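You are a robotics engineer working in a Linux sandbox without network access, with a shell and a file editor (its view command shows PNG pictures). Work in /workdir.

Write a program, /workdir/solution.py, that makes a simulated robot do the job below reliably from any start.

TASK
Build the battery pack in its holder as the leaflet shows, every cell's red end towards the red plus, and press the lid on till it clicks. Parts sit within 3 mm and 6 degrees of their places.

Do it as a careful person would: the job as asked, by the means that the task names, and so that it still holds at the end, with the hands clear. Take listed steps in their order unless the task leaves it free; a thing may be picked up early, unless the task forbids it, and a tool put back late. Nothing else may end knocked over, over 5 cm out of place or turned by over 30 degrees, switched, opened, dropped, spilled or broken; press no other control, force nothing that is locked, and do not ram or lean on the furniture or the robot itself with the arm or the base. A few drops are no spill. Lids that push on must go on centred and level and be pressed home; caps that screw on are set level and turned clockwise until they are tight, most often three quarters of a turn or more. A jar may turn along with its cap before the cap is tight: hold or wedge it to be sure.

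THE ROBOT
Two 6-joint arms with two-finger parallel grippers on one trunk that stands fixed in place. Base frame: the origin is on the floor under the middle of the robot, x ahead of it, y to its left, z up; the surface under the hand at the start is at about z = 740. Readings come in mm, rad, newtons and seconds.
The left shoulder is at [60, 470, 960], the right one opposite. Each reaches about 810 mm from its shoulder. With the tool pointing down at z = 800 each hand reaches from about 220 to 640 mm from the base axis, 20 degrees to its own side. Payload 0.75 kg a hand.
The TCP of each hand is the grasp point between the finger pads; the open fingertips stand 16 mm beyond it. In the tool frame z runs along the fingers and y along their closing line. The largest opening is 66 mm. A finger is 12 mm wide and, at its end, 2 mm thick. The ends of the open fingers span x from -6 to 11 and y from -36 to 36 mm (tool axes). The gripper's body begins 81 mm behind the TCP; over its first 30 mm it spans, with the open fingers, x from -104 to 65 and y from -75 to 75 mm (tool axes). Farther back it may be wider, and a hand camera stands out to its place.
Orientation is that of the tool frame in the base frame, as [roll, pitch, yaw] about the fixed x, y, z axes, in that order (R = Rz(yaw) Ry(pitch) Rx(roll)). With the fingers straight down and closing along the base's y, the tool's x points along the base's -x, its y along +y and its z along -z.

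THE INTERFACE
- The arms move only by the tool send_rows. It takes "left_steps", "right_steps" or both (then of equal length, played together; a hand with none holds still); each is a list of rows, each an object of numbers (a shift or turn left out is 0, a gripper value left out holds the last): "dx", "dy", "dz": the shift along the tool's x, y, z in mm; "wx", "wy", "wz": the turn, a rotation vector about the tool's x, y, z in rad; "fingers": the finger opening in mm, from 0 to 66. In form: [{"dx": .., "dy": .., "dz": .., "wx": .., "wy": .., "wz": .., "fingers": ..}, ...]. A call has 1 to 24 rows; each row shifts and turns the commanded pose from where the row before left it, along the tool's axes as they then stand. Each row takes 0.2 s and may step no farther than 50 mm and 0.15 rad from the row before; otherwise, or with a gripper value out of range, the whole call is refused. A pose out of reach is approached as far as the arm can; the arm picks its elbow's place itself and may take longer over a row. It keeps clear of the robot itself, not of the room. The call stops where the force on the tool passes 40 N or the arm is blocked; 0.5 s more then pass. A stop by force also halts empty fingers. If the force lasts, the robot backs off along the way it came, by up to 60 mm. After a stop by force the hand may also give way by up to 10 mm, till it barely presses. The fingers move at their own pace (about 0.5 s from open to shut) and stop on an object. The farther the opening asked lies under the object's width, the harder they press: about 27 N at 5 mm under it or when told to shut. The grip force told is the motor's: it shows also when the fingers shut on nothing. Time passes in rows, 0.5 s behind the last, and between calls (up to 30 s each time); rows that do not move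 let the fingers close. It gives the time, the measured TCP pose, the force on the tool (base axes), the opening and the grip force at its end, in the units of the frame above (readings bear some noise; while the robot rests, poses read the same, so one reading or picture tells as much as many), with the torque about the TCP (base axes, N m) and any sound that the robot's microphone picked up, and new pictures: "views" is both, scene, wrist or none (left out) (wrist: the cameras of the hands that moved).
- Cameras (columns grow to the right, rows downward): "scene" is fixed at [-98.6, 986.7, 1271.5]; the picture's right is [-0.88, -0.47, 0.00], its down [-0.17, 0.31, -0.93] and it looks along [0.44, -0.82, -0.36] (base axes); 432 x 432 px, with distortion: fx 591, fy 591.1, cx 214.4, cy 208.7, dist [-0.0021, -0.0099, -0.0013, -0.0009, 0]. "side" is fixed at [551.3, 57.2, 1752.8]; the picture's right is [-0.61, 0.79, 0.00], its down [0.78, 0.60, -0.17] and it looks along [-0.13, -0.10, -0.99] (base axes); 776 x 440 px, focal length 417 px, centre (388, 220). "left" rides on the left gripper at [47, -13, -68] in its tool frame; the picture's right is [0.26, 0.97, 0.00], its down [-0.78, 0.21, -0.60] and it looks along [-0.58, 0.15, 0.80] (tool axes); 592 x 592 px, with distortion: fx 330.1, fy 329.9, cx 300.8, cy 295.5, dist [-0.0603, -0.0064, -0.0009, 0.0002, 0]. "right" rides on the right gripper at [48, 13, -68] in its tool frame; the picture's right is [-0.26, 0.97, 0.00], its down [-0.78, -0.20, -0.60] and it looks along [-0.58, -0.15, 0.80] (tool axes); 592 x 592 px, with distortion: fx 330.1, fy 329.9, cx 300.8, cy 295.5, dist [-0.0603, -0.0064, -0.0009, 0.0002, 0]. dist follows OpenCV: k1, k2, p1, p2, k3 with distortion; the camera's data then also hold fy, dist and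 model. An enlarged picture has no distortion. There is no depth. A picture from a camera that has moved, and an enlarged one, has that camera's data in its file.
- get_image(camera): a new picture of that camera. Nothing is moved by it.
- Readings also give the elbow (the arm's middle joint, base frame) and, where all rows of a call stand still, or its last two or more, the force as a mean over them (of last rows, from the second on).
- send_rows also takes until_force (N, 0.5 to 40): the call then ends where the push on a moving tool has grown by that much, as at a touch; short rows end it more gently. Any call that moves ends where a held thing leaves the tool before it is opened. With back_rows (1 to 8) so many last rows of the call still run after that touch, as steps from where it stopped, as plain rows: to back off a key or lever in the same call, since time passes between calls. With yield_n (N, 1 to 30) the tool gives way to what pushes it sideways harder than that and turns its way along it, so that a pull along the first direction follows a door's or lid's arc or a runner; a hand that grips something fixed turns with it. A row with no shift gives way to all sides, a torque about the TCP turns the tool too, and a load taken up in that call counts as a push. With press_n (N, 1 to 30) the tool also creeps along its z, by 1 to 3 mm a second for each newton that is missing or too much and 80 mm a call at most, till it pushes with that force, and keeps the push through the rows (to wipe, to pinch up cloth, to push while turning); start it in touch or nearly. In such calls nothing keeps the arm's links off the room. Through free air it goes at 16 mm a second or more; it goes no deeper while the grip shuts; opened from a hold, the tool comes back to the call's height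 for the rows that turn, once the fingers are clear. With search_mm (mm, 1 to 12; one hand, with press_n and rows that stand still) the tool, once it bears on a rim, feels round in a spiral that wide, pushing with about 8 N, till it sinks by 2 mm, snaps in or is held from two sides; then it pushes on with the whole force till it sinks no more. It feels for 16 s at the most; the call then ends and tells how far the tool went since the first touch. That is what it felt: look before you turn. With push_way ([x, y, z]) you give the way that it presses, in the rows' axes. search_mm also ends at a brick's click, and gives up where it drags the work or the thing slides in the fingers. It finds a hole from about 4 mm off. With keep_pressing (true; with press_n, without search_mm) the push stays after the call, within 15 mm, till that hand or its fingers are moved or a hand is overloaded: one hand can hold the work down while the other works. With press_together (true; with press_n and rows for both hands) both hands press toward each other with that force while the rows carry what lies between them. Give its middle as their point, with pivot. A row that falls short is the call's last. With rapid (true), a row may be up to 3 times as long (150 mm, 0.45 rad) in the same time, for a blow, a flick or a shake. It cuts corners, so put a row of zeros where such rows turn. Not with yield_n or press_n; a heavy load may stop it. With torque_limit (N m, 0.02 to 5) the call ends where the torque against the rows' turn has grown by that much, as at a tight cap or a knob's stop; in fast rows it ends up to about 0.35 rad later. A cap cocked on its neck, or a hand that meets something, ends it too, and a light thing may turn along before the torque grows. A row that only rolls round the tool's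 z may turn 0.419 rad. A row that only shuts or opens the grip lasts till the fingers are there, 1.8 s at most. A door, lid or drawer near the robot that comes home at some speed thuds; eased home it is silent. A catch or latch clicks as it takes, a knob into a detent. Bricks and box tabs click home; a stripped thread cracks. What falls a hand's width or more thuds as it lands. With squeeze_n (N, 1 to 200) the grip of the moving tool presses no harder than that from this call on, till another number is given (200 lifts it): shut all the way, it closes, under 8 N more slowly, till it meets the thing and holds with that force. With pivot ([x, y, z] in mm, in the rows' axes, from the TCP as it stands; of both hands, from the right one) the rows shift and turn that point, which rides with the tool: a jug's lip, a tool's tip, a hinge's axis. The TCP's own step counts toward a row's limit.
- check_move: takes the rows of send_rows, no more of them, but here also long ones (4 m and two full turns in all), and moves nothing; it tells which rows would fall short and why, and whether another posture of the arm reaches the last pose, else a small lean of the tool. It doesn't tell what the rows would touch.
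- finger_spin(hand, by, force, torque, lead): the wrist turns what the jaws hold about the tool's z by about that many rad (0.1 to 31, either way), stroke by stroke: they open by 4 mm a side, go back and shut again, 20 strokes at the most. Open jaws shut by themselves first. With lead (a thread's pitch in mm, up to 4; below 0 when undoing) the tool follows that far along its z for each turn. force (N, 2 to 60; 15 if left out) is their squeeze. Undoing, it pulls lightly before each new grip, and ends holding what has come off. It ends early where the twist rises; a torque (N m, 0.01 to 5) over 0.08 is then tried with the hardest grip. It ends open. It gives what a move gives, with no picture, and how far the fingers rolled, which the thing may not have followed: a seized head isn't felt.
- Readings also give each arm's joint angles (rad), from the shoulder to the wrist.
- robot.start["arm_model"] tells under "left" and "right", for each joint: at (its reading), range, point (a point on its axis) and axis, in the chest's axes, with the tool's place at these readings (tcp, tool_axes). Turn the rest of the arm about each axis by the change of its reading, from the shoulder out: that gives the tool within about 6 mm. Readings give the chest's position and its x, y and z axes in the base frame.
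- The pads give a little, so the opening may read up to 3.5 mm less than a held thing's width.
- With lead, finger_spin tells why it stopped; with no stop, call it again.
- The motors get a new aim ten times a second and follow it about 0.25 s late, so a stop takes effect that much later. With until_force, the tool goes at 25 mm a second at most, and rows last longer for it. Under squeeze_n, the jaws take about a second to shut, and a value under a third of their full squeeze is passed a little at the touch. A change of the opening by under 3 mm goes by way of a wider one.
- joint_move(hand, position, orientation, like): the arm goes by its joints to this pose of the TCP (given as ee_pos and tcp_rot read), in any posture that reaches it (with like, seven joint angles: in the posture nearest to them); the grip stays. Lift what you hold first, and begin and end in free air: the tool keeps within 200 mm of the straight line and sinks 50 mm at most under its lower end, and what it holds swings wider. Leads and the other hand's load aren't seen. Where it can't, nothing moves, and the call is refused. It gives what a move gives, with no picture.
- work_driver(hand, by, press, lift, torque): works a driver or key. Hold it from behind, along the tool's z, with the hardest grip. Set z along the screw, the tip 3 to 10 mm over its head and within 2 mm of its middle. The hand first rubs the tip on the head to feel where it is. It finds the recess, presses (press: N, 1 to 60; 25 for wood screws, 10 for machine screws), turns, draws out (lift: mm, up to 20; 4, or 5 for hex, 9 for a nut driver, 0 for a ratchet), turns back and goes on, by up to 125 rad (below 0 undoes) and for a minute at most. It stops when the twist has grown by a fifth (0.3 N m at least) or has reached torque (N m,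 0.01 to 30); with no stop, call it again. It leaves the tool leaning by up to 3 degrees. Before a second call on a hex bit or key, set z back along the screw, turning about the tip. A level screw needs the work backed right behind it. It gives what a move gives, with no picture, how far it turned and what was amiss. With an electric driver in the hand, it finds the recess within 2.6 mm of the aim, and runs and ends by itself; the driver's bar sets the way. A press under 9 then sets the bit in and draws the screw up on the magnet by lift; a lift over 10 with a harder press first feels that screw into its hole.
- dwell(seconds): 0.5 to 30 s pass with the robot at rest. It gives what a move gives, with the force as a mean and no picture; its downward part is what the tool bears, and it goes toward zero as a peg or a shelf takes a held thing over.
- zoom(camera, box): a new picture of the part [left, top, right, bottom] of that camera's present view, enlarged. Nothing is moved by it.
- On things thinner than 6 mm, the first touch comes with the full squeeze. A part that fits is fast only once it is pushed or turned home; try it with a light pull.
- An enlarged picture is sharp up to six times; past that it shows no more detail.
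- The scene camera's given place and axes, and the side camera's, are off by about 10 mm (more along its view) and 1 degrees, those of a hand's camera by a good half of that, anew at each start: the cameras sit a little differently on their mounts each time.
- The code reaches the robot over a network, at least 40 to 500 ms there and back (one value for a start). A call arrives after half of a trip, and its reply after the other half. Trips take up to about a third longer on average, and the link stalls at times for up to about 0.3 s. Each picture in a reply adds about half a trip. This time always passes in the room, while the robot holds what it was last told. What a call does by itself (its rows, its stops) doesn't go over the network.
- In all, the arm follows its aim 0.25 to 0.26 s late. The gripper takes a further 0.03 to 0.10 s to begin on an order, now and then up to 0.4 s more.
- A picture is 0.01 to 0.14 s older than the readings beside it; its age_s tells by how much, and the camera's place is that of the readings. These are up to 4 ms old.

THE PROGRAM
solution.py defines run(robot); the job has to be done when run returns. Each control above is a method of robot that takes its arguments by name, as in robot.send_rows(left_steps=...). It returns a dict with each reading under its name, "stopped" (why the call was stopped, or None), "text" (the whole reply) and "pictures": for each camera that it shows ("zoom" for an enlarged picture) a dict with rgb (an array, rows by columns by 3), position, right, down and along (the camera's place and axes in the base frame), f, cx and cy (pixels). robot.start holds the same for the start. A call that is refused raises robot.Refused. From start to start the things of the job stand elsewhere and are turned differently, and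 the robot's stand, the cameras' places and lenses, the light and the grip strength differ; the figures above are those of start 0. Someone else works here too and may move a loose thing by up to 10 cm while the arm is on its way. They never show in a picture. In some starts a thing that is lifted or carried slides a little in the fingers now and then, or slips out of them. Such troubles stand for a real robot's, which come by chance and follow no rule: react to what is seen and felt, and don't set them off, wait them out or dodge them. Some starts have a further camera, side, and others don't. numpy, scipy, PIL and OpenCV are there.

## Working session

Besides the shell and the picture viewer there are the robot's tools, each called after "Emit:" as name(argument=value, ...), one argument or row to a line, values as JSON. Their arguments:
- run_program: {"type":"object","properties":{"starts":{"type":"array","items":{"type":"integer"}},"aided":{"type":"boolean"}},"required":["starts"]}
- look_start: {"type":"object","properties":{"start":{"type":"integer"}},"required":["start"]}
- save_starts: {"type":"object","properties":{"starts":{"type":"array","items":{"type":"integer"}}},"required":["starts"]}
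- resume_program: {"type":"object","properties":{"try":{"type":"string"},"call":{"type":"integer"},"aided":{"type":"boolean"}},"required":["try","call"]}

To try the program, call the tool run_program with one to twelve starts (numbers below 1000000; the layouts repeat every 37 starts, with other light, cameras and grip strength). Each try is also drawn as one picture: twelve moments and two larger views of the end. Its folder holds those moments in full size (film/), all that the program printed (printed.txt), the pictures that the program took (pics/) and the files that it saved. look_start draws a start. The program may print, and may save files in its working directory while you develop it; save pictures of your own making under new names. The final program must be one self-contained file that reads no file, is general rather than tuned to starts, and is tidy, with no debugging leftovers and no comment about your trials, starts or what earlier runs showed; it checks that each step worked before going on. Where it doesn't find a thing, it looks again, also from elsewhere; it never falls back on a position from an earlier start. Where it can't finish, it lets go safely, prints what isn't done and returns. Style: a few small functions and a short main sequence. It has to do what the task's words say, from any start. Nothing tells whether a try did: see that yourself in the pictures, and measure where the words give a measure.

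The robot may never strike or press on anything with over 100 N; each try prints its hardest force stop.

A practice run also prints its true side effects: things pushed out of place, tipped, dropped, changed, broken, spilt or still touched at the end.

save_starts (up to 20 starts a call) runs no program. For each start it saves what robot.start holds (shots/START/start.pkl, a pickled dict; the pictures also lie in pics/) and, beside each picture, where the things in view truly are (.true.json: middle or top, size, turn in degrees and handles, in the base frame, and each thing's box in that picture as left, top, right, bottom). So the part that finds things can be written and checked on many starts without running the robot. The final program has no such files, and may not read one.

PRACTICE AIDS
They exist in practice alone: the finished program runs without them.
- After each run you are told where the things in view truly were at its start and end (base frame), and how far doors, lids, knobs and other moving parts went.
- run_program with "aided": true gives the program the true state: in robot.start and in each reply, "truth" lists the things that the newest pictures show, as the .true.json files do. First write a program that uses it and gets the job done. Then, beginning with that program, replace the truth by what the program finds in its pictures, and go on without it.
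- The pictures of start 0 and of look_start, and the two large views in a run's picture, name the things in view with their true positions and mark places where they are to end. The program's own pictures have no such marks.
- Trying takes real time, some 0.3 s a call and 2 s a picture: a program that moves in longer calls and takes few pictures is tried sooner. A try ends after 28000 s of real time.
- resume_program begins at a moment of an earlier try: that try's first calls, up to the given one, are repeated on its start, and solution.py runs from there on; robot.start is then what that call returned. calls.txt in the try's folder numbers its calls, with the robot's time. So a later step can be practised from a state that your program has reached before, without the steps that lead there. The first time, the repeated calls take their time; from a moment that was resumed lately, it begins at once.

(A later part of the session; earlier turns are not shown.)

```bash
cd /workdir && cat src/a_math.py src/b_shapes.py src/c_sight.py
```

```text
"""Builds the battery pack: shell, plates, electronics, cells and lid.

The hand cameras match the known shapes of the parts against their pictures.
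One Kalman filter holds where the parts are and how far the arms read wrong.
A planner chooses hand, grip and lean, and puts a part down on the way where
no single grip reaches both ends. Units are mm, rad and newtons.
"""
import functools
import itertools

import cv2
import numpy as np
from scipy.linalg import block_diag
from scipy.ndimage import maximum_filter1d
from scipy.spatial import ConvexHull
from scipy.spatial.transform import Rotation

TABLE = 740.0
DEG = np.pi / 180


class Trouble(Exception):
    """A step that could not be done."""


# ---------------------------------------------------------------- poses

def spin(axis, angle):
    """Rotation matrices about the x, y or z axis (0, 1, 2)."""
    i, j = (axis + 1) % 3, (axis + 2) % 3
    turn = np.zeros(np.shape(angle) + (3, 3))
    turn[..., axis, axis] = 1
    turn[..., i, i] = turn[..., j, j] = np.cos(angle)
    turn[..., j, i] = np.sin(angle)
    turn[..., i, j] = -np.sin(angle)
    return turn


def rigid(turn, place):
    frame = np.zeros(np.shape(turn)[:-2] + (4, 4))
    frame[..., :3, :3], frame[..., :3, 3], frame[..., 3, 3] = turn, place, 1
    return frame


def pose(x=0, y=0, z=0, yaw=0.0, pitch=0.0, roll=0.0):
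    return rigid(spin(2, yaw) @ spin(1, pitch) @ spin(0, roll), (x, y, z))


def nudge(twist):
    """The pose of a shift and a rotation vector."""
    return rigid(Rotation.from_rotvec(twist[3:]).as_matrix(), twist[:3])


def between(start, end):
    """The shift and rotation vector from one pose to another, in the first one's axes."""
    step = inverse(start) @ end
    return np.r_[step[:3, 3], Rotation.from_matrix(step[:3, :3]).as_rotvec()]


def inverse(frame):
    back = frame[:3, :3].T
    return rigid(back, -back @ frame[:3, 3])


def carry(frame, points):
    """Points in the axes of a frame, or of each of many frames, given in the axes around it."""
    if frame.ndim == 2:
        return points @ frame[:3, :3].T + frame[:3, 3]
    return points @ np.swapaxes(frame[..., :3, :3], -1, -2) + frame[..., None, :3, 3]


def adjoint(frame):
    turn, out = frame[:3, :3], np.zeros((6, 6))
    out[:3, :3] = out[3:, 3:] = turn
    out[:3, 3:] = np.cross(frame[:3, 3], turn.T).T
    return out


def heading(frame):
    return np.arctan2(frame[1, 0], frame[0, 0])


def length(vectors):
    return np.linalg.norm(vectors, axis=-1)


def raised(frame, height):
    return pose(z=height) @ frame


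DOWN = pose(pitch=np.pi)


# ---------------------------------------------------------------- shapes

def rectangle(x0, x1, y0, y1, z):
    return np.array([[x0, y0, z], [x1, y0, z], [x1, y1, z], [x0, y1, z]], float)


def block(x0, x1, y0, y1, z0, z1):
    return np.r_[rectangle(x0, x1, y0, y1, z0), rectangle(x0, x1, y0, y1, z1)]


def ring(x, y, z, radius, sides=12):
    angle = np.arange(sides) * 2 * np.pi / sides
    return np.c_[x + radius * np.cos(angle), y + radius * np.sin(angle), np.full(sides, z)]


def barrel(*rings):
    """Corners of a round body along x, from its (x, radius) pairs."""
    return np.concatenate([ring(0, 0, x, radius, 24)[:, [2, 0, 1]] for x, radius in rings])


def cross(x, y, z, arm, half):
    quarter = np.array([[arm, -half, 0], [arm, half, 0], [half, half, 0]])
    return np.concatenate([quarter @ spin(2, k * np.pi / 2).T for k in range(4)]) + (x, y, z)


def sides(loop, keep=slice(None)):
    """The edges of a flat loop that runs anticlockwise as seen from outside."""
    normal = np.cross(loop, np.roll(loop, -1, 0)).sum(0)
    normals = np.broadcast_to(normal / length(normal), loop.shape)
    return np.stack([loop, np.roll(loop, -1, 0), normals], 1)[keep]


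class Shape:
    """Convex solids, with the look that their outlines and edges have on the inside.

    A patch (length, width, height, look) is what stands out from above, and
    marks (points, look) tell one end from the other.
    """

    def __init__(self, solids, outlines=(), edges=(), patch=None, marks=None):
        self.solids, self.outlines, self.edges = solids, outlines, edges
        self.patch, self.marks = patch, marks
        self.faces = [np.unique(ConvexHull(s).equations.round(5), axis=0) for s in solids]
        self.low, self.high = np.concatenate(solids).min(0), np.concatenate(solids).max(0)
        self.corners = block(*np.c_[self.low, self.high].ravel())


PITCH, LANE, RADIUS = 69.3, 22.28, 9.1
BASE, FLOOR, RIB, WALL = 8.0, 2.5, 11.6, 12.5
LID_TOP, BAR_TOP = 17.3, 27.4
TIP = np.array([3.3, 0, 16])
ALONG, ACROSS = [0, 2], [1, 3]


def holder_shape():
    rims = [(-108, 108, -53.5, -47.9), (-108, 25.5, 47.9, 53.5), (67, 108, 47.9, 53.5),
            (-116.2, -110.6, -48, 48), (110.6, 116.2, -48, 48)]
    edges = [(sides(rectangle(-132, 132, -62.6, 62.6, BASE), ALONG), "pale"),
             (sides(rectangle(-140.3, 140.3, -54, 54, BASE), ACROSS), "pale"),
             (sides(cross(128.25, 0, BASE + .6, 8.1, 2.1)), "red"),
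             (sides(rectangle(-130.35, -126.15, -8.1, 8.1, BASE + .6)), "dark")]
    edges += [(sides(ring(x, y, BASE + 1.6, 3.55)), "blue") for x in (-129.3, 129.3) for y in (-50, 50)]
    edges += [(sides(rectangle(*rim, BASE + 6.1), ALONG if k < 3 else ACROSS), "light")
              for k, rim in enumerate(rims)]
    solids = [block(-140.3, 140.3, -62.6, 62.6, 0, BASE)] + [block(*rim, BASE, BASE + 6.1) for rim in rims]
    return Shape(solids, [], edges, (280, 125, BASE, "beige"), (ring(128.25, 0, BASE, 1), "red"))


def shell_shape():
    ribs = [(x - 31.7, x + 31.7, y - .6, y + .6, RIB) for x in (-PITCH, 0, PITCH) for y in (-LANE, 0)]
    walls = [(-105, 105, *y, WALL) for y in ((-44.9, -43.7), (21.5, 23.15), (43.7, 44.9))]
    ends = [(x - .4, x + .4, -44, 44, WALL) for x in (-106.8, 106.8)]
    stops = [(x - .6, x + .6, 24, 43, 10.5) for x in (-97.5, 17.2, 29.1, 63.45, 76.3, 100.6)]
    clamps = [(x - 4.1, x + 4.1, *y, 10.5) for x in (-88.7, 8.2) for y in ((24, 31), (35.9, 43))]
    cheeks = [(78, 99, *y, 10.5) for y in ((24, 26.8), (39.9, 43))]
    pluses = [(24.15 + x, y, FLOOR + .1) for x in (-PITCH, 0, PITCH) for y in LANE * np.arange(-1.5, 1)]
    edges = [(sides(rectangle(*top), keep), "light")
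             for tops, keep in ((ribs + walls, ALONG), (stops + clamps, ACROSS),
                                (clamps[::2] + cheeks[:1], [2]), (clamps[1::2] + cheeks[1:], [0]))
             for top in tops]
    edges += [(sides(cross(*plus, 4.1, 1.1)), "red") for plus in pluses]
    solids = [block(-107.4, 107.4, -45.5, 45.5, 0, FLOOR), block(26.5, 65, 45.5, 52.5, 0, 5)]
    for x0, x1, y0, y1, z in ribs + walls + ends + stops + clamps + cheeks:
        solids.append(np.r_[rectangle(x0, x1, y0, y1, z),
                            block(x0 - .7, x1 + .7, y0 - .7, y1 + .7, FLOOR, z - 1.5)])
    outline = np.r_[block(-107.6, 107.6, -45.7, 45.7, 0, WALL - 2), rectangle(-107.1, 107.1, -44.9, 44.9, WALL)]
    return Shape(solids, [(outline, "dark")], edges, (215, 91, 8, "dark"), (np.array(pluses), "red"))


def plate_shape():
    edges = [(sides(rectangle(-28, 28, -1, 1, 9), ALONG), "light"),
             (sides(rectangle(28, 31, -1.5, 1.5, 9), [0, 1, 2]), "light"),
             (sides(rectangle(-31, -28, -1.5, 1.5, 9), [0, 2, 3]), "light")]
    return Shape([block(-31, 31, -1, 1, -9, 9)], [], edges, (62, 2, 9, "light"))


def brick_shape(long, wide, high, look):
    body = block(-long / 2, long / 2, -wide / 2, wide / 2, -high / 2, high / 2)
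    return Shape([body], [], [(sides(body[4:]), look)], (long, wide, high / 2, look))


def connector_shape():
    body = block(-15, 15, -9, 9, -9, 9)
    return Shape([body], [(body, "blue")], [], (32, 20, 2, "blue"))


def cell_shape():
    green = barrel((-32.5, RADIUS - .7), (-31.7, RADIUS), (20.6, RADIUS))
    red = barrel((20.6, RADIUS), (31.7, RADIUS), (32.5, RADIUS - .7))
    cap = np.array([[x, y, 8] for x in (24, 26, 28) for y in (-4, 0, 4)])
    return Shape([barrel((-32.4, RADIUS - .1), (32.4, RADIUS - .1))], [(green, "green"), (red, "red")],
                 [], (65, 18, 0, "vivid"), (cap, "red"))


def lid_shape():
    body, bar = block(-110.5, 110.5, -47.8, 47.8, 0, LID_TOP), block(-69.4, 69.4, -6.9, 6.9, LID_TOP, BAR_TOP)
    label = np.array([[x, y, LID_TOP] for x in range(-75, 75, 2) for y in range(-38, -17, 3)])
    return Shape([body, bar], [(body, "dark")], [(sides(bar[4:]), "light")],
                 (222, 98, 9, "dark"), (label, "light"))


def finger_section(side, opening, rise):
    """The corners of a finger so far above its tip."""
    return np.array([[x, side * (opening / 2 + y), TIP[2] - rise] for x in (-1.7 - .35 * rise, 8.5 + .2 * rise)
                     for y in (.096 * rise, 1.77 + .443 * rise)])


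@functools.cache
def hand_shape(opening):
    wedges, roots = [], []
    for side in (1, -1):
        wedges.append(np.r_[finger_section(side, opening, 0), finger_section(side, opening, 55)])
        back = [[x, side * (opening / 2 + y), z] for x, z, out in ((-26, -80, 40), (28, -80, 40), (27, -45, 28))
                for y in (5.5, out)]
        roots.append(np.r_[wedges[-1][4:], back])
    return Shape(wedges + roots, [(wedge, "dark") for wedge in wedges])


def hand_points(opening):
    """Points on the fingers, the cameras and the rail, which must stay clear of things."""
    rises = (0, 2, 4, 7, 10, 14, 19, 26, 35, 45, 55)
    fingers = [finger_section(side, opening, rise)[1::2] for side in (1, -1) for rise in rises]
    body = [(x, y, z) for x, z, half in ((-104, -94, 22), (-80, -88, 22), (65, -56, 30), (45, -56, 30),
                                         (70, -85, 30), (-25, -81, 75), (30, -81, 75), (-45, -200, 45), (45, -200, 45))
            for y in np.linspace(-half, half, 5)]
    return np.concatenate(fingers + [body])


SHAPES = {"holder": holder_shape(), "shell": shell_shape(), "plate": plate_shape(),
          "board": brick_shape(110, 3, 18, "green"), "connector": connector_shape(),
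          "cutout": brick_shape(20, 10, 17, "white"), "cell": cell_shape(), "lid": lid_shape()}

# ---------------------------------------------------------------- pictures

class Picture:
    """A hand camera's picture with its lens; points are in the camera's own axes."""

    def __init__(self, data):
        self.rgb = cv2.GaussianBlur(data["rgb"].astype("f4"), (0, 0), .6)
        self.focal = np.array([data["f"], data.get("fy", data["f"])])
        self.centre = np.array([data["cx"], data["cy"]])
        self.lens = data.get("dist", np.zeros(5))
        self.size = np.array(self.rgb.shape[1::-1])

    def pixels(self, points):
        x, y = np.moveaxis(points[..., :2] / np.maximum(points[..., 2:], 1), -1, 0)
        k1, k2, p1, p2, k3 = self.lens
        r2 = np.minimum(x * x + y * y, 2.2)
        gain = 1 + r2 * (k1 + r2 * (k2 + r2 * k3))
        bent = np.stack([x * gain + 2 * p1 * x * y + p2 * (r2 + 2 * x * x),
                         y * gain + 2 * p2 * x * y + p1 * (r2 + 2 * y * y)], -1)
        return self.centre + self.focal * bent

    def shows(self, pixels, border=4):
        return ((pixels > border) & (pixels < self.size - border)).all(-1)

    def colours(self, pixels):
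        flat = pixels.reshape(len(pixels), -1, 2).astype("f4")
        found = cv2.remap(self.rgb, flat, None, cv2.INTER_LINEAR, borderMode=cv2.BORDER_REPLICATE)
        return found.reshape(pixels.shape[:-1] + (3,))


def quality(rgb, look):
    """How much a colour has of a look; a step of 1 is a plain edge."""
    total = rgb.sum(-1) + 40
    red, green, blue = np.moveaxis(rgb, -1, 0) / total
    if look in ("light", "dark"):
        return np.log(total) * (5 if look == "light" else -5)
    if look == "beige":
        return 14 * (blue - red) - 5 * np.log(.8 * np.median(total) / total).clip(0)
    if look == "vivid":
        return 14 * np.maximum(green - red, red - green - .25).clip(-.03, .15)
    if look == "white":
        return 5 * np.log(rgb[..., 2] + 15)
    return 15 * {"red": red - green, "green": green - red, "blue": blue - red, "pale": blue - red}[look]


def visible_edges(shape, place):
    """(start, end, look) of the edges that face a camera; the inside is to their left."""
    eye = inverse(place)[:3, 3]
    for edges, look in shape.edges:
        towards = eye - edges[:, 0]
        for start, end, _ in edges[(towards * edges[:, 2]).sum(1) > .12 * length(towards)]:
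            yield start, end, look
    for corners, look in shape.outlines:
        seen = carry(place, corners)
        if seen[:, 2].min() > 5:
            hull = corners[ConvexHull(seen[:, :2] / seen[:, 2:]).vertices[::-1]]
            for start, end in zip(hull, np.roll(hull, -1, 0)):
                yield start, end, look


def hidden(points, shape, place, margin):
    """Which points, given in camera axes, lie behind a shape."""
    back = inverse(place)
    eye, rays = back[:3, 3], points @ back[:3, :3].T
    behind = np.zeros(len(points), bool)
    for faces in shape.faces:
        slope = rays @ faces[:, :3].T + 1e-9
        meet = (margin - faces[:, 3] - faces[:, :3] @ eye) / slope
        enter = np.where(slope < 0, meet, 0).max(1)
        behind |= enter < np.where(slope > 0, meet, 1).min(1).clip(None, 1)
    return behind


class Strokes:
    """Short pieces of a shape's edges, with the colour steps found across each of them."""

    def __init__(self, picture, shape, place, covers, spread):
        pieces, looks = [np.zeros((0, 2, 3))], []
        step = max(5.0, length(place[:3, 3]) / 30)
        for start, end, look in visible_edges(shape, place):
            stops = np.linspace(start, end, int(length(end - start) / step) + 2)
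            pieces.append(np.stack([stops[:-1], stops[1:]], 1))
            looks += [look] * (len(stops) - 1)
        pieces = np.concatenate(pieces)
        seen = carry(place, pieces)
        ends = picture.pixels(seen)
        keep = picture.shows(ends).all(1) & (length(ends[:, 1] - ends[:, 0]) > 1.5)
        keep &= ~hidden(seen.mean(1), shape, place, -.3)
        for other, other_place, margin in covers:
            keep &= ~hidden(seen.reshape(-1, 3), other, other_place, margin).reshape(-1, 2).any(1)
        self.points, self.looks, ends = pieces[keep].mean(1), np.array(looks)[keep], ends[keep]
        self.span = ends[:, 1] - ends[:, 0]
        self.size = length(self.span).clip(None, 12) / 12
        self.inward = self.span[:, ::-1] * (1, -1) / length(self.span)[:, None]
        self.middle = picture.pixels(carry(place, self.points))
        moved = [picture.pixels(carry(place @ nudge(twist), self.points)) for twist in 1e-5 * np.eye(6)]
        self.slopes = ((moved - self.middle) * self.inward).sum(-1).T / 1e-5
        if len(self.points):
            doubt = np.sqrt(((self.slopes @ spread) * self.slopes).sum(1))
            self.find_steps(picture, np.clip(2.5 * np.quantile(doubt, .9) + 3, 4, 30))

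    def find_steps(self, picture, reach, count=5):
        offsets = np.arange(-int(reach) - 2, int(reach) + 2.1, .5)
        line = self.middle[:, None] + np.linspace(-.35, .35, 5)[:, None] * self.span[:, None]
        grid = line[:, :, None] + offsets[:, None] * self.inward[:, None, None]
        profile = picture.colours(grid).mean(1)
        slope = length(np.gradient(profile, axis=1))
        before, here, after = slope[:, 2:-4], slope[:, 3:-3], slope[:, 4:-2]
        peak = (here > before) & (here >= after)
        where = offsets[3:-3] + .25 * (after - before) / np.maximum(2 * here - before - after, 1e-6)
        inner, outer = profile[:, 6:], profile[:, :-6]
        step = .3 * np.tanh(10 * length(inner - outer) / (length(inner + outer) + 40))
        for look in set(self.looks):
            rows = self.looks == look
            wanted = np.tanh(quality(inner[rows], look) - quality(outer[rows], look))
            step[rows] = np.maximum(step[rows], wanted)
        power = step * peak
        best = np.argsort(-power, axis=1)[:, :count]
        self.steps, self.power = (np.take_along_axis(a, best, 1) for a in (where * peak, power))

    def pull(self, shifts, blur):
        """Where each stroke is drawn to, and how hard, when it stands at these shifts."""
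        draw = self.power * np.exp(-.5 * ((self.steps - shifts[..., None]) / blur) ** 2) + 1e-9
        sharp = draw ** 2
        return (sharp * self.steps).sum(-1) / sharp.sum(-1), draw.max(-1)

    def settle(self, centre, spread, tries):
        """The twist that lays the strokes on colour steps best, from many beginnings."""
        root = np.linalg.cholesky(spread + 1e-12 * np.eye(6))
        slopes, base = self.slopes @ root, self.slopes @ centre
        guess = np.random.default_rng(0).normal(size=(tries, 6)) * (np.arange(tries) > 0)[:, None]
        shifts = (base + guess @ slopes.T) * (tries > 1)
        for blur in (3, 2.2, 1.6, 1.2, 1, .8, .8) if tries > 1 else (1, .8, .8):
            target, draw = self.pull(shifts, blur)
            weighted = (draw * self.size / blur ** 2)[..., None] * slopes
            system = np.eye(6) + weighted.transpose(0, 2, 1) @ slopes
            guess = np.linalg.solve(system, weighted.transpose(0, 2, 1) @ (target - base)[..., None])[..., 0]
            shifts = base + guess @ slopes.T
        score = self.pull(shifts, .8)[1] @ self.size - .15 * (guess ** 2).sum(1)
        return centre + root @ guess[score.argmax()]


class Sighting:
    """A shape matched to a picture: its place in camera axes, and how well it is known."""

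    def __init__(self, picture, shape, place, spread, covers):
        expected, window, self.support, self.amount = place, spread, 0.0, 0.0
        for tries in (120, 1, 1):
            self.place = place
            strokes = Strokes(picture, shape, place, covers, window)
            if strokes.size.sum() < 1.5:
                return
            twist = strokes.settle(between(place, expected), spread, tries)
            place, window = place @ nudge(twist), 0 * spread
        target, draw = strokes.pull(strokes.slopes @ twist, .8)
        self.amount = strokes.size.sum()
        self.support = draw @ strokes.size / self.amount
        weighted = (draw * strokes.size / .8 ** 2)[:, None] * strokes.slopes
        self.firmness, self.drive = weighted.T @ strokes.slopes, weighted.T @ target
        self.strokes, self.twist = strokes, twist


def right_way_round(picture, shape, place):
    """From -1 to 1: whether a shape's marks show where they should, not at the other end."""
    points, look = shape.marks
    here, there = (picture.pixels(carry(place, points * flip)) for flip in ((1, 1, 1), (-1, -1, 1)))
    both = picture.shows(here) & picture.shows(there)
    if not both.any():
        return 0.0
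    ours, theirs = (quality(picture.colours(p[None, both]), look).mean() for p in (here, there))
    return np.tanh(2 * (ours - max(theirs, 1.5 if look == "red" else -np.inf)))


def plan_view(picture, camera, centre, reach, grain, covers):
    """A level square around a point as seen from above, and where it is really in view."""
    steps = np.arange(-int(reach / grain), int(reach / grain) + 1) * grain
    x, y = np.meshgrid(steps, steps)
    points = carry(inverse(camera), np.stack([x, y, 0 * x], -1) + centre)
    pixels = picture.pixels(points)
    coarse = points[::4, ::4]
    covered = np.zeros(coarse.shape[:2], bool)
    for shape, place, margin in covers:
        covered |= hidden(coarse.reshape(-1, 3), shape, place, margin).reshape(covered.shape)
    free = cv2.resize((~covered).astype("u1"), x.shape, interpolation=cv2.INTER_NEAREST) > 0
    return picture.colours(pixels), free & picture.shows(pixels) & (points[..., 2] > 30)


def patches(picture, camera, patch, centre, reach, covers, count):
    """Level poses, the best first, where a rectangle of this look stands out near a point."""
    long, wide, height, look = patch
    grain = max(1, wide / 30)
    rgb, free = plan_view(picture, camera, np.add(centre, (0, 0, height)), reach + long / 2, grain, covers)
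    if free.sum() < 2 * long * wide / grain ** 2:
        return []
    values = np.zeros(free.shape, "f4")
    values[free] = quality(rgb[free], look)
    values[free] -= np.median(values[free])
    third, width, strip = (2 * int(v / grain / 2) + 1 for v in (long / 3, wide, max(3, wide / 4)))
    aside, beyond = (width + strip) // 2 + 1, (3 * third + strip) // 2 + 2
    middle, hits = (len(free) - 1) / 2, []
    for yaw in np.linspace(0, np.pi, int(np.pi * long / max(4.5, wide / 2)), endpoint=False):
        turn = cv2.getRotationMatrix2D((middle, middle), yaw / DEG, 1)
        turned = cv2.warpAffine(values, turn, free.shape)
        inside, flank, end = (cv2.blur(turned, size) for size in ((third, width), (third, strip), (strip, width)))
        flanks = np.roll(flank, aside, 0), np.roll(flank, -aside, 0)
        inside -= .25 * (flanks[0] + flanks[1]) + .5 * np.maximum(*flanks)
        score = np.minimum(inside, np.minimum(np.roll(inside, third, 1), np.roll(inside, -third, 1)))
        end -= .5 * (np.roll(flank, aside, 0) + np.roll(flank, -aside, 0))
        score += .3 * inside - .3 * np.maximum(np.roll(end, beyond, 1), np.roll(end, -beyond, 1)).clip(0)
        for _ in range(count):
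            _, best, _, (column, row) = cv2.minMaxLoc(score)
            cv2.rectangle(score, (column - 2 * third, row - aside), (column + 2 * third, row + aside), -9, -1)
            shift = spin(2, yaw) @ ((column - middle) * grain, (row - middle) * grain, 0)
            if best > .3 and length(shift) < reach:
                hits.append((best, pose(*(centre + shift), yaw)))
    kept = []
    for _, hit in sorted(hits, key=lambda hit: -hit[0]):
        apart = [abs(carry(inverse(other), hit[:3, 3])[:2]) / (long, max(wide, 12)) for other in kept]
        if len(kept) < count and all(gap.max() > .6 for gap in apart):
            kept.append(hit)
    return kept
```

```bash
cd /workdir && cat src/d_world.py src/e_kin.py src/f_arm.py
```

```text
# ---------------------------------------------------------------- the filter

def spread_of(x, y, z, roll, pitch, yaw):
    """A covariance from deviations in mm and degrees."""
    return np.diag([x, y, z, roll * DEG, pitch * DEG, yaw * DEG]) ** 2


SHAPE_DOUBT = spread_of(.15, .15, .15, .08, .08, .08)


class Filter:
    """A Kalman filter over the small errors of all frames, six numbers for each."""

    def __init__(self):
        self.frames, self.spread = [], np.zeros((0, 0))

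    def add(self, frame):
        self.frames.append(frame)
        self.spread = np.pad(self.spread, (0, 6))
        return slice(len(self.spread) - 6, len(self.spread))

    def link(self, camera, thing):
        """How the errors move a thing, in its own axes, as a camera sees it."""
        return adjoint(inverse(thing.place())) @ (thing.motion() - camera.motion())

    def doubt(self, camera, thing):
        link = self.link(camera, thing)
        return link @ self.spread @ link.T

    def learn(self, camera, thing, sighting):
        soften = np.linalg.inv(np.eye(6) + sighting.firmness @ SHAPE_DOUBT)
        firmness, drive = soften @ sighting.firmness, soften @ sighting.drive
        done = np.zeros(len(self.spread))
        for _ in range(3):
            link = self.link(camera, thing)
            miss = between(sighting.place, inverse(camera.place()) @ thing.place()) - link @ done
            shared = self.spread @ link.T
            gain = shared @ np.linalg.inv(np.eye(6) + firmness @ link @ shared)
            change = gain @ (drive - firmness @ miss) - done
            for frame in self.frames:
                frame.adjust(change[frame.slot])
            done += change
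        self.spread -= gain @ firmness @ shared.T
        self.spread = (self.spread + self.spread.T) / 2


class Frame:
    """A pose that rides on another frame, or on the ground where it has no parent."""

    def __init__(self, errors, parent=None, local=None, spread=0.0):
        self.errors, self.slot = errors, errors.add(self)
        self.put(parent, local, spread)

    def put(self, parent, local, spread):
        self.parent, self.local = parent, np.eye(4) if local is None else local
        self.errors.spread[self.slot] = self.errors.spread[:, self.slot] = 0
        self.loosen(spread)

    def loosen(self, spread):
        self.errors.spread[self.slot, self.slot] += spread

    def fade(self, keep, spread):
        """Forgets all but a share of an error that wanders about zero."""
        self.local = nudge(keep * between(np.eye(4), self.local))
        self.errors.spread[self.slot] *= keep
        self.errors.spread[:, self.slot] *= keep
        self.loosen((1 - keep ** 2) * spread)

    def adjust(self, twist):
        self.local = self.local @ nudge(twist)

    def place(self):
        return self.parent.place() @ self.local if self.parent else self.local

    def motion(self):
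        """The twist, in base axes, that each error of the filter gives this frame."""
        motion = self.parent.motion() if self.parent else np.zeros((6, len(self.errors.spread)))
        motion[:, self.slot] = adjoint(self.place())
        return motion


class Thing(Frame):
    def __init__(self, errors, kind):
        super().__init__(errors)
        self.kind, self.shape, self.known, self.seated = kind, SHAPES[kind], False, False

    def distance(self, point):
        """How far a point is from the thing, as seen from above."""
        local = carry(inverse(self.place()), point)
        return length((local - local.clip(self.shape.low, self.shape.high))[:2])

# ---------------------------------------------------------------- the arms' build

SIDES = {"left": -1, "right": 1}
UPPER, FORE, HAND = np.array([59.5, 0, 300]), 300.0, 199.7
LOWEST = np.array([-1.6, -1.6, .56, -2.7, .25, -2.95])
HIGHEST = np.array([1.6, 1.15, 2.8, 2.7, 2.1, 2.95])


def shoulder(side):
    return np.array([60, -470.0 * side, 960])


def chain(side, joints):
    """The tool's pose, and each joint's twist in base axes."""
    turn, place, twists = np.eye(3), shoulder(side), []
    links = (0 * UPPER, UPPER, (0, 0, FORE), 0 * UPPER, 0 * UPPER, (0, 0, HAND))
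    for angle, axis, link in zip(joints, (2, 1, 1, 2, 1, 2), links):
        sense = side if axis == 2 else 1
        twists.append((place, sense * turn[:, axis]))
        turn = turn @ spin(axis, sense * angle)
        place = place + turn @ link
    points, axes = np.array(twists).transpose(1, 0, 2)
    return rigid(turn, place), np.c_[np.cross(points, axes), axes].T


def joints_for(side, tools):
    """Joint angles, elbow up, for tool poses; the elbow is past its limit where they are too far."""
    wrist = tools[..., :3, 3] - HAND * tools[..., :3, 2] - shoulder(side)
    upper, kink = length(UPPER), np.arctan2(UPPER[0], UPPER[2])
    bend = np.arccos(np.clip((length(wrist) ** 2 - upper ** 2 - FORE ** 2) / (2 * upper * FORE), -1, .96))
    swing = np.arctan2(wrist[..., 1], wrist[..., 0])
    lift = (np.arctan2(length(wrist[..., :2]), wrist[..., 2]) - kink
            - np.arctan2(FORE * np.sin(bend), upper + FORE * np.cos(bend)))
    rest = np.swapaxes(spin(2, swing) @ spin(1, lift + bend + kink), -1, -2) @ tools[..., :3, :3]
    return np.stack([side * swing, lift, bend + kink,
                     side * np.arctan2(rest[..., 1, 2], rest[..., 0, 2]),
                     np.arccos(np.clip(rest[..., 2, 2], -1, 1)),
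                     side * np.arctan2(rest[..., 2, 1], -rest[..., 2, 0])], -1)


def read_tool(reply, name):
    return rigid(Rotation.from_euler("xyz", reply[name + "_tcp_rot"]).as_matrix(), reply[name + "_ee_pos"])


def read_camera(data):
    axes = Rotation.from_matrix(np.array([data["right"], data["down"], data["along"]]).T)
    return rigid(axes.as_matrix(), data["position"])


class Joints(Frame):
    """The chain of an arm; its six errors are the offsets of the joint readings."""

    def __init__(self, errors, side, tool):
        super().__init__(errors, spread=.04 ** 2 * np.eye(6))
        self.side, self.read, self.offset = side, joints_for(side, tool), np.zeros(6)

    def adjust(self, twist):
        self.offset = self.offset + twist

    def place(self):
        return chain(self.side, self.read + self.offset)[0]

    def motion(self):
        motion = np.zeros((6, len(self.errors.spread)))
        motion[:, self.slot] = chain(self.side, self.read + self.offset)[1]
        return motion

# ---------------------------------------------------------------- moving an arm

LAG = 1e-3 * np.array([[-3, -14, -8, -2, -8, -2], [3, 29, 8, 7, 7, 3]])
STICKINESS = np.diag([8, 40, 25, 10, 10, 4])
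PLAY = spread_of(.4, .4, .4, .12, .12, .12)
ROW = ("dx", "dy", "dz", "wx", "wy", "wz")


class Arm:
    """An arm whose soft joints stop short of their aim: by lag[0] going up, lag[1] going down."""

    def __init__(self, world, robot, name):
        self.world, self.robot, self.name, self.side = world, robot, name, SIDES[name]
        tool = read_tool(robot.start, name)
        self.mount = inverse(tool) @ read_camera(robot.start["pictures"][name])
        self.joints = Joints(world.errors, self.side, tool)
        self.tool = Frame(world.errors, self.joints, spread=PLAY)
        self.camera = Frame(world.errors, self.tool, self.mount, spread_of(4, 4, 7, .4, .4, .4))
        self.aim, self.lag = self.joints.read - LAG.mean(0), LAG.copy()
        self.held, self.parked = None, False
        self.note(robot.start)

    def note(self, reply):
        self.stands_at(read_tool(reply, self.name))
        self.reply, self.opening = reply, reply[self.name + "_opening"]
        self.tool.shape = hand_shape(round(self.opening, 1))

    def stands_at(self, tool):
        read = joints_for(self.side, tool)
        self.tool.fade(np.exp(-length(read - self.joints.read) / .8), PLAY)
        self.joints.read = read

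    def solve(self, tools):
        """The joint readings at which the tool truly has these poses."""
        return joints_for(self.side, tools @ inverse(self.tool.local)) - self.joints.offset

    def rows(self, aim):
        for count in itertools.count(1):
            poses = [chain(self.side, joints)[0] for joints in np.linspace(self.aim, aim, count + 1)]
            steps = np.array([between(*pair) for pair in itertools.pairwise(poses)])
            if length(steps[:, :3]).max() < 45 and length(steps[:, 3:]).max() < .14:
                self.aim = aim
                return [dict(zip(ROW, step)) for step in steps.tolist()]

    def send(self, rows, **options):
        """Plays rows, and tells whether they ran to their end."""
        for first in range(0, len(rows), 24):
            self.note(self.robot.send_rows(**{self.name + "_steps": rows[first:first + 24]}, **options))
            if self.reply["stopped"]:
                log("stopped", self.reply["stopped"])  # dev
                self.aim, self.lag = self.joints.read - LAG.mean(0), LAG.copy()
                return False
        return True

    def follow(self, path, free=True):
        """Leads the joints through readings, each aim set beyond them by the lag to come."""
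        rows, last = [], self.joints.read
        way = np.zeros(6, int)
        for joints in path:
            moving = abs(joints - last) > 4e-4
            way = np.where(moving, joints < last, way)
            lag = self.lag[way, range(6)]
            taut = np.where(moving, last - lag, self.aim)
            if abs(taut - self.aim).max() > .008 and abs(joints - last).max() < .08:
                rows += self.rows(taut)
            rows += self.rows(np.where(moving, joints - lag, self.aim))
            last = joints
        start, ended = self.joints.read, self.send(rows)
        if ended and free:
            surprise = (self.joints.read - self.aim - lag) * moving
            if abs(last - start).max() > .05:
                self.lag = LAG + (lag + surprise - LAG[way, range(6)]) * moving + (self.lag - LAG).mean(0) * ~moving
            else:
                self.lag[way, range(6)] += surprise
        log_move(self, start, last)  # dev
        return ended

    def glide(self, goal, free=True):
        """Goes straight to a pose."""
        start = self.tool.place()
        twist = between(start, goal)
        count = int(max(length(twist[:3]), 100 * length(twist[3:])) / 6) + 1
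        poses = np.array([start @ nudge(twist * share) for share in np.linspace(0, 1, count + 1)[1:]])
        return self.follow(self.solve(poses), free)

    def lift(self, height, free=True):
        return self.glide(raised(self.tool.place(), height), free=free)

    def settle(self, frame, goal, lever, tolerance):
        """Corrects the joints till a frame that rides on the tool is at its goal; gives the miss."""
        weights = np.array([1, 1, .35, 15, lever, lever])
        for tries_left in range(7, -1, -1):
            miss = weights * between(frame.place(), goal)
            log("settle", between(frame.place(), goal) / [1, 1, 1, DEG, DEG, DEG])  # dev
            if length(miss) < tolerance or not tries_left:
                return length(miss)
            effect = weights[:, None] * adjoint(inverse(frame.place())) @ self.joints.motion()[:, self.joints.slot]
            change = np.linalg.solve(effect.T @ effect + STICKINESS ** 2, effect.T @ miss)
            self.follow([self.joints.read + change * (abs(change) * length(effect.T) > tolerance / 4)])

    def points(self):
        points = hand_points(self.opening)
        if self.held:
            points = np.r_[points, carry(self.held.local, self.held.shape.corners)]
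        return points

    def travel(self, goal):
        """Goes up, over and down to a pose, with the other arm out of the way."""
        self.parked = False
        start, end = self.joints.read, self.solve(goal)
        route = np.linspace(start, end, int(abs(end - start).max() / .09) + 2) + self.joints.offset
        tools = np.array([chain(self.side, joints)[0] for joints in route]) @ self.tool.local
        lifts = (55 - self.world.headroom(carry(tools, self.points())).min(1)).clip(0)
        lifts = maximum_filter1d(lifts, 3)
        poses = [raised(tool, lift) for tool, lift in zip(tools, lifts)]
        poses = [raised(tools[0], lift) for lift in np.arange(20, lifts[0], 20)] + poses
        poses += [raised(goal, lift) for lift in np.arange(0, lifts[-1], 20)[::-1]]
        return self.follow(self.solve(np.array(poses)))

    def fingers(self, opening):
        return self.send([{"fingers": float(opening)}])

    def grasp(self, thing):
        """Shuts the fingers, which turn a part square to their pads and centre it."""
        self.fingers(0)
        local = inverse(self.tool.place()) @ thing.place()
        across = np.array([0, np.sign(local[1, 1]), 0])
        along = local[:3, 0] * (1, 0, 1) / length(local[::2, 0])
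        turn = np.c_[along, across, np.cross(along, across)]
        pinched = carry(inverse(local), TIP) * (1, 0, 1) + (0, GRIPS[thing.kind].middle, 0)
        thing.put(self.tool, rigid(turn, TIP * (1, 0, 1) - turn @ pinched), spread_of(.7, .3, .6, 1.5, 1.5, .7))
        self.held = thing
        log("grasp", thing.kind, self.opening, fmt(inverse(thing.local) @ DOWN), "was", fmt(inverse(local) @ DOWN))  # dev

    def release(self):
        self.fingers(GRIPS[self.held.kind].width + 4)
        self.held = None

    def park(self):
        if not self.parked:
            self.travel(pose(290, -400 * self.side, 1000, .3 * self.side) @ DOWN)
            self.parked = True
```

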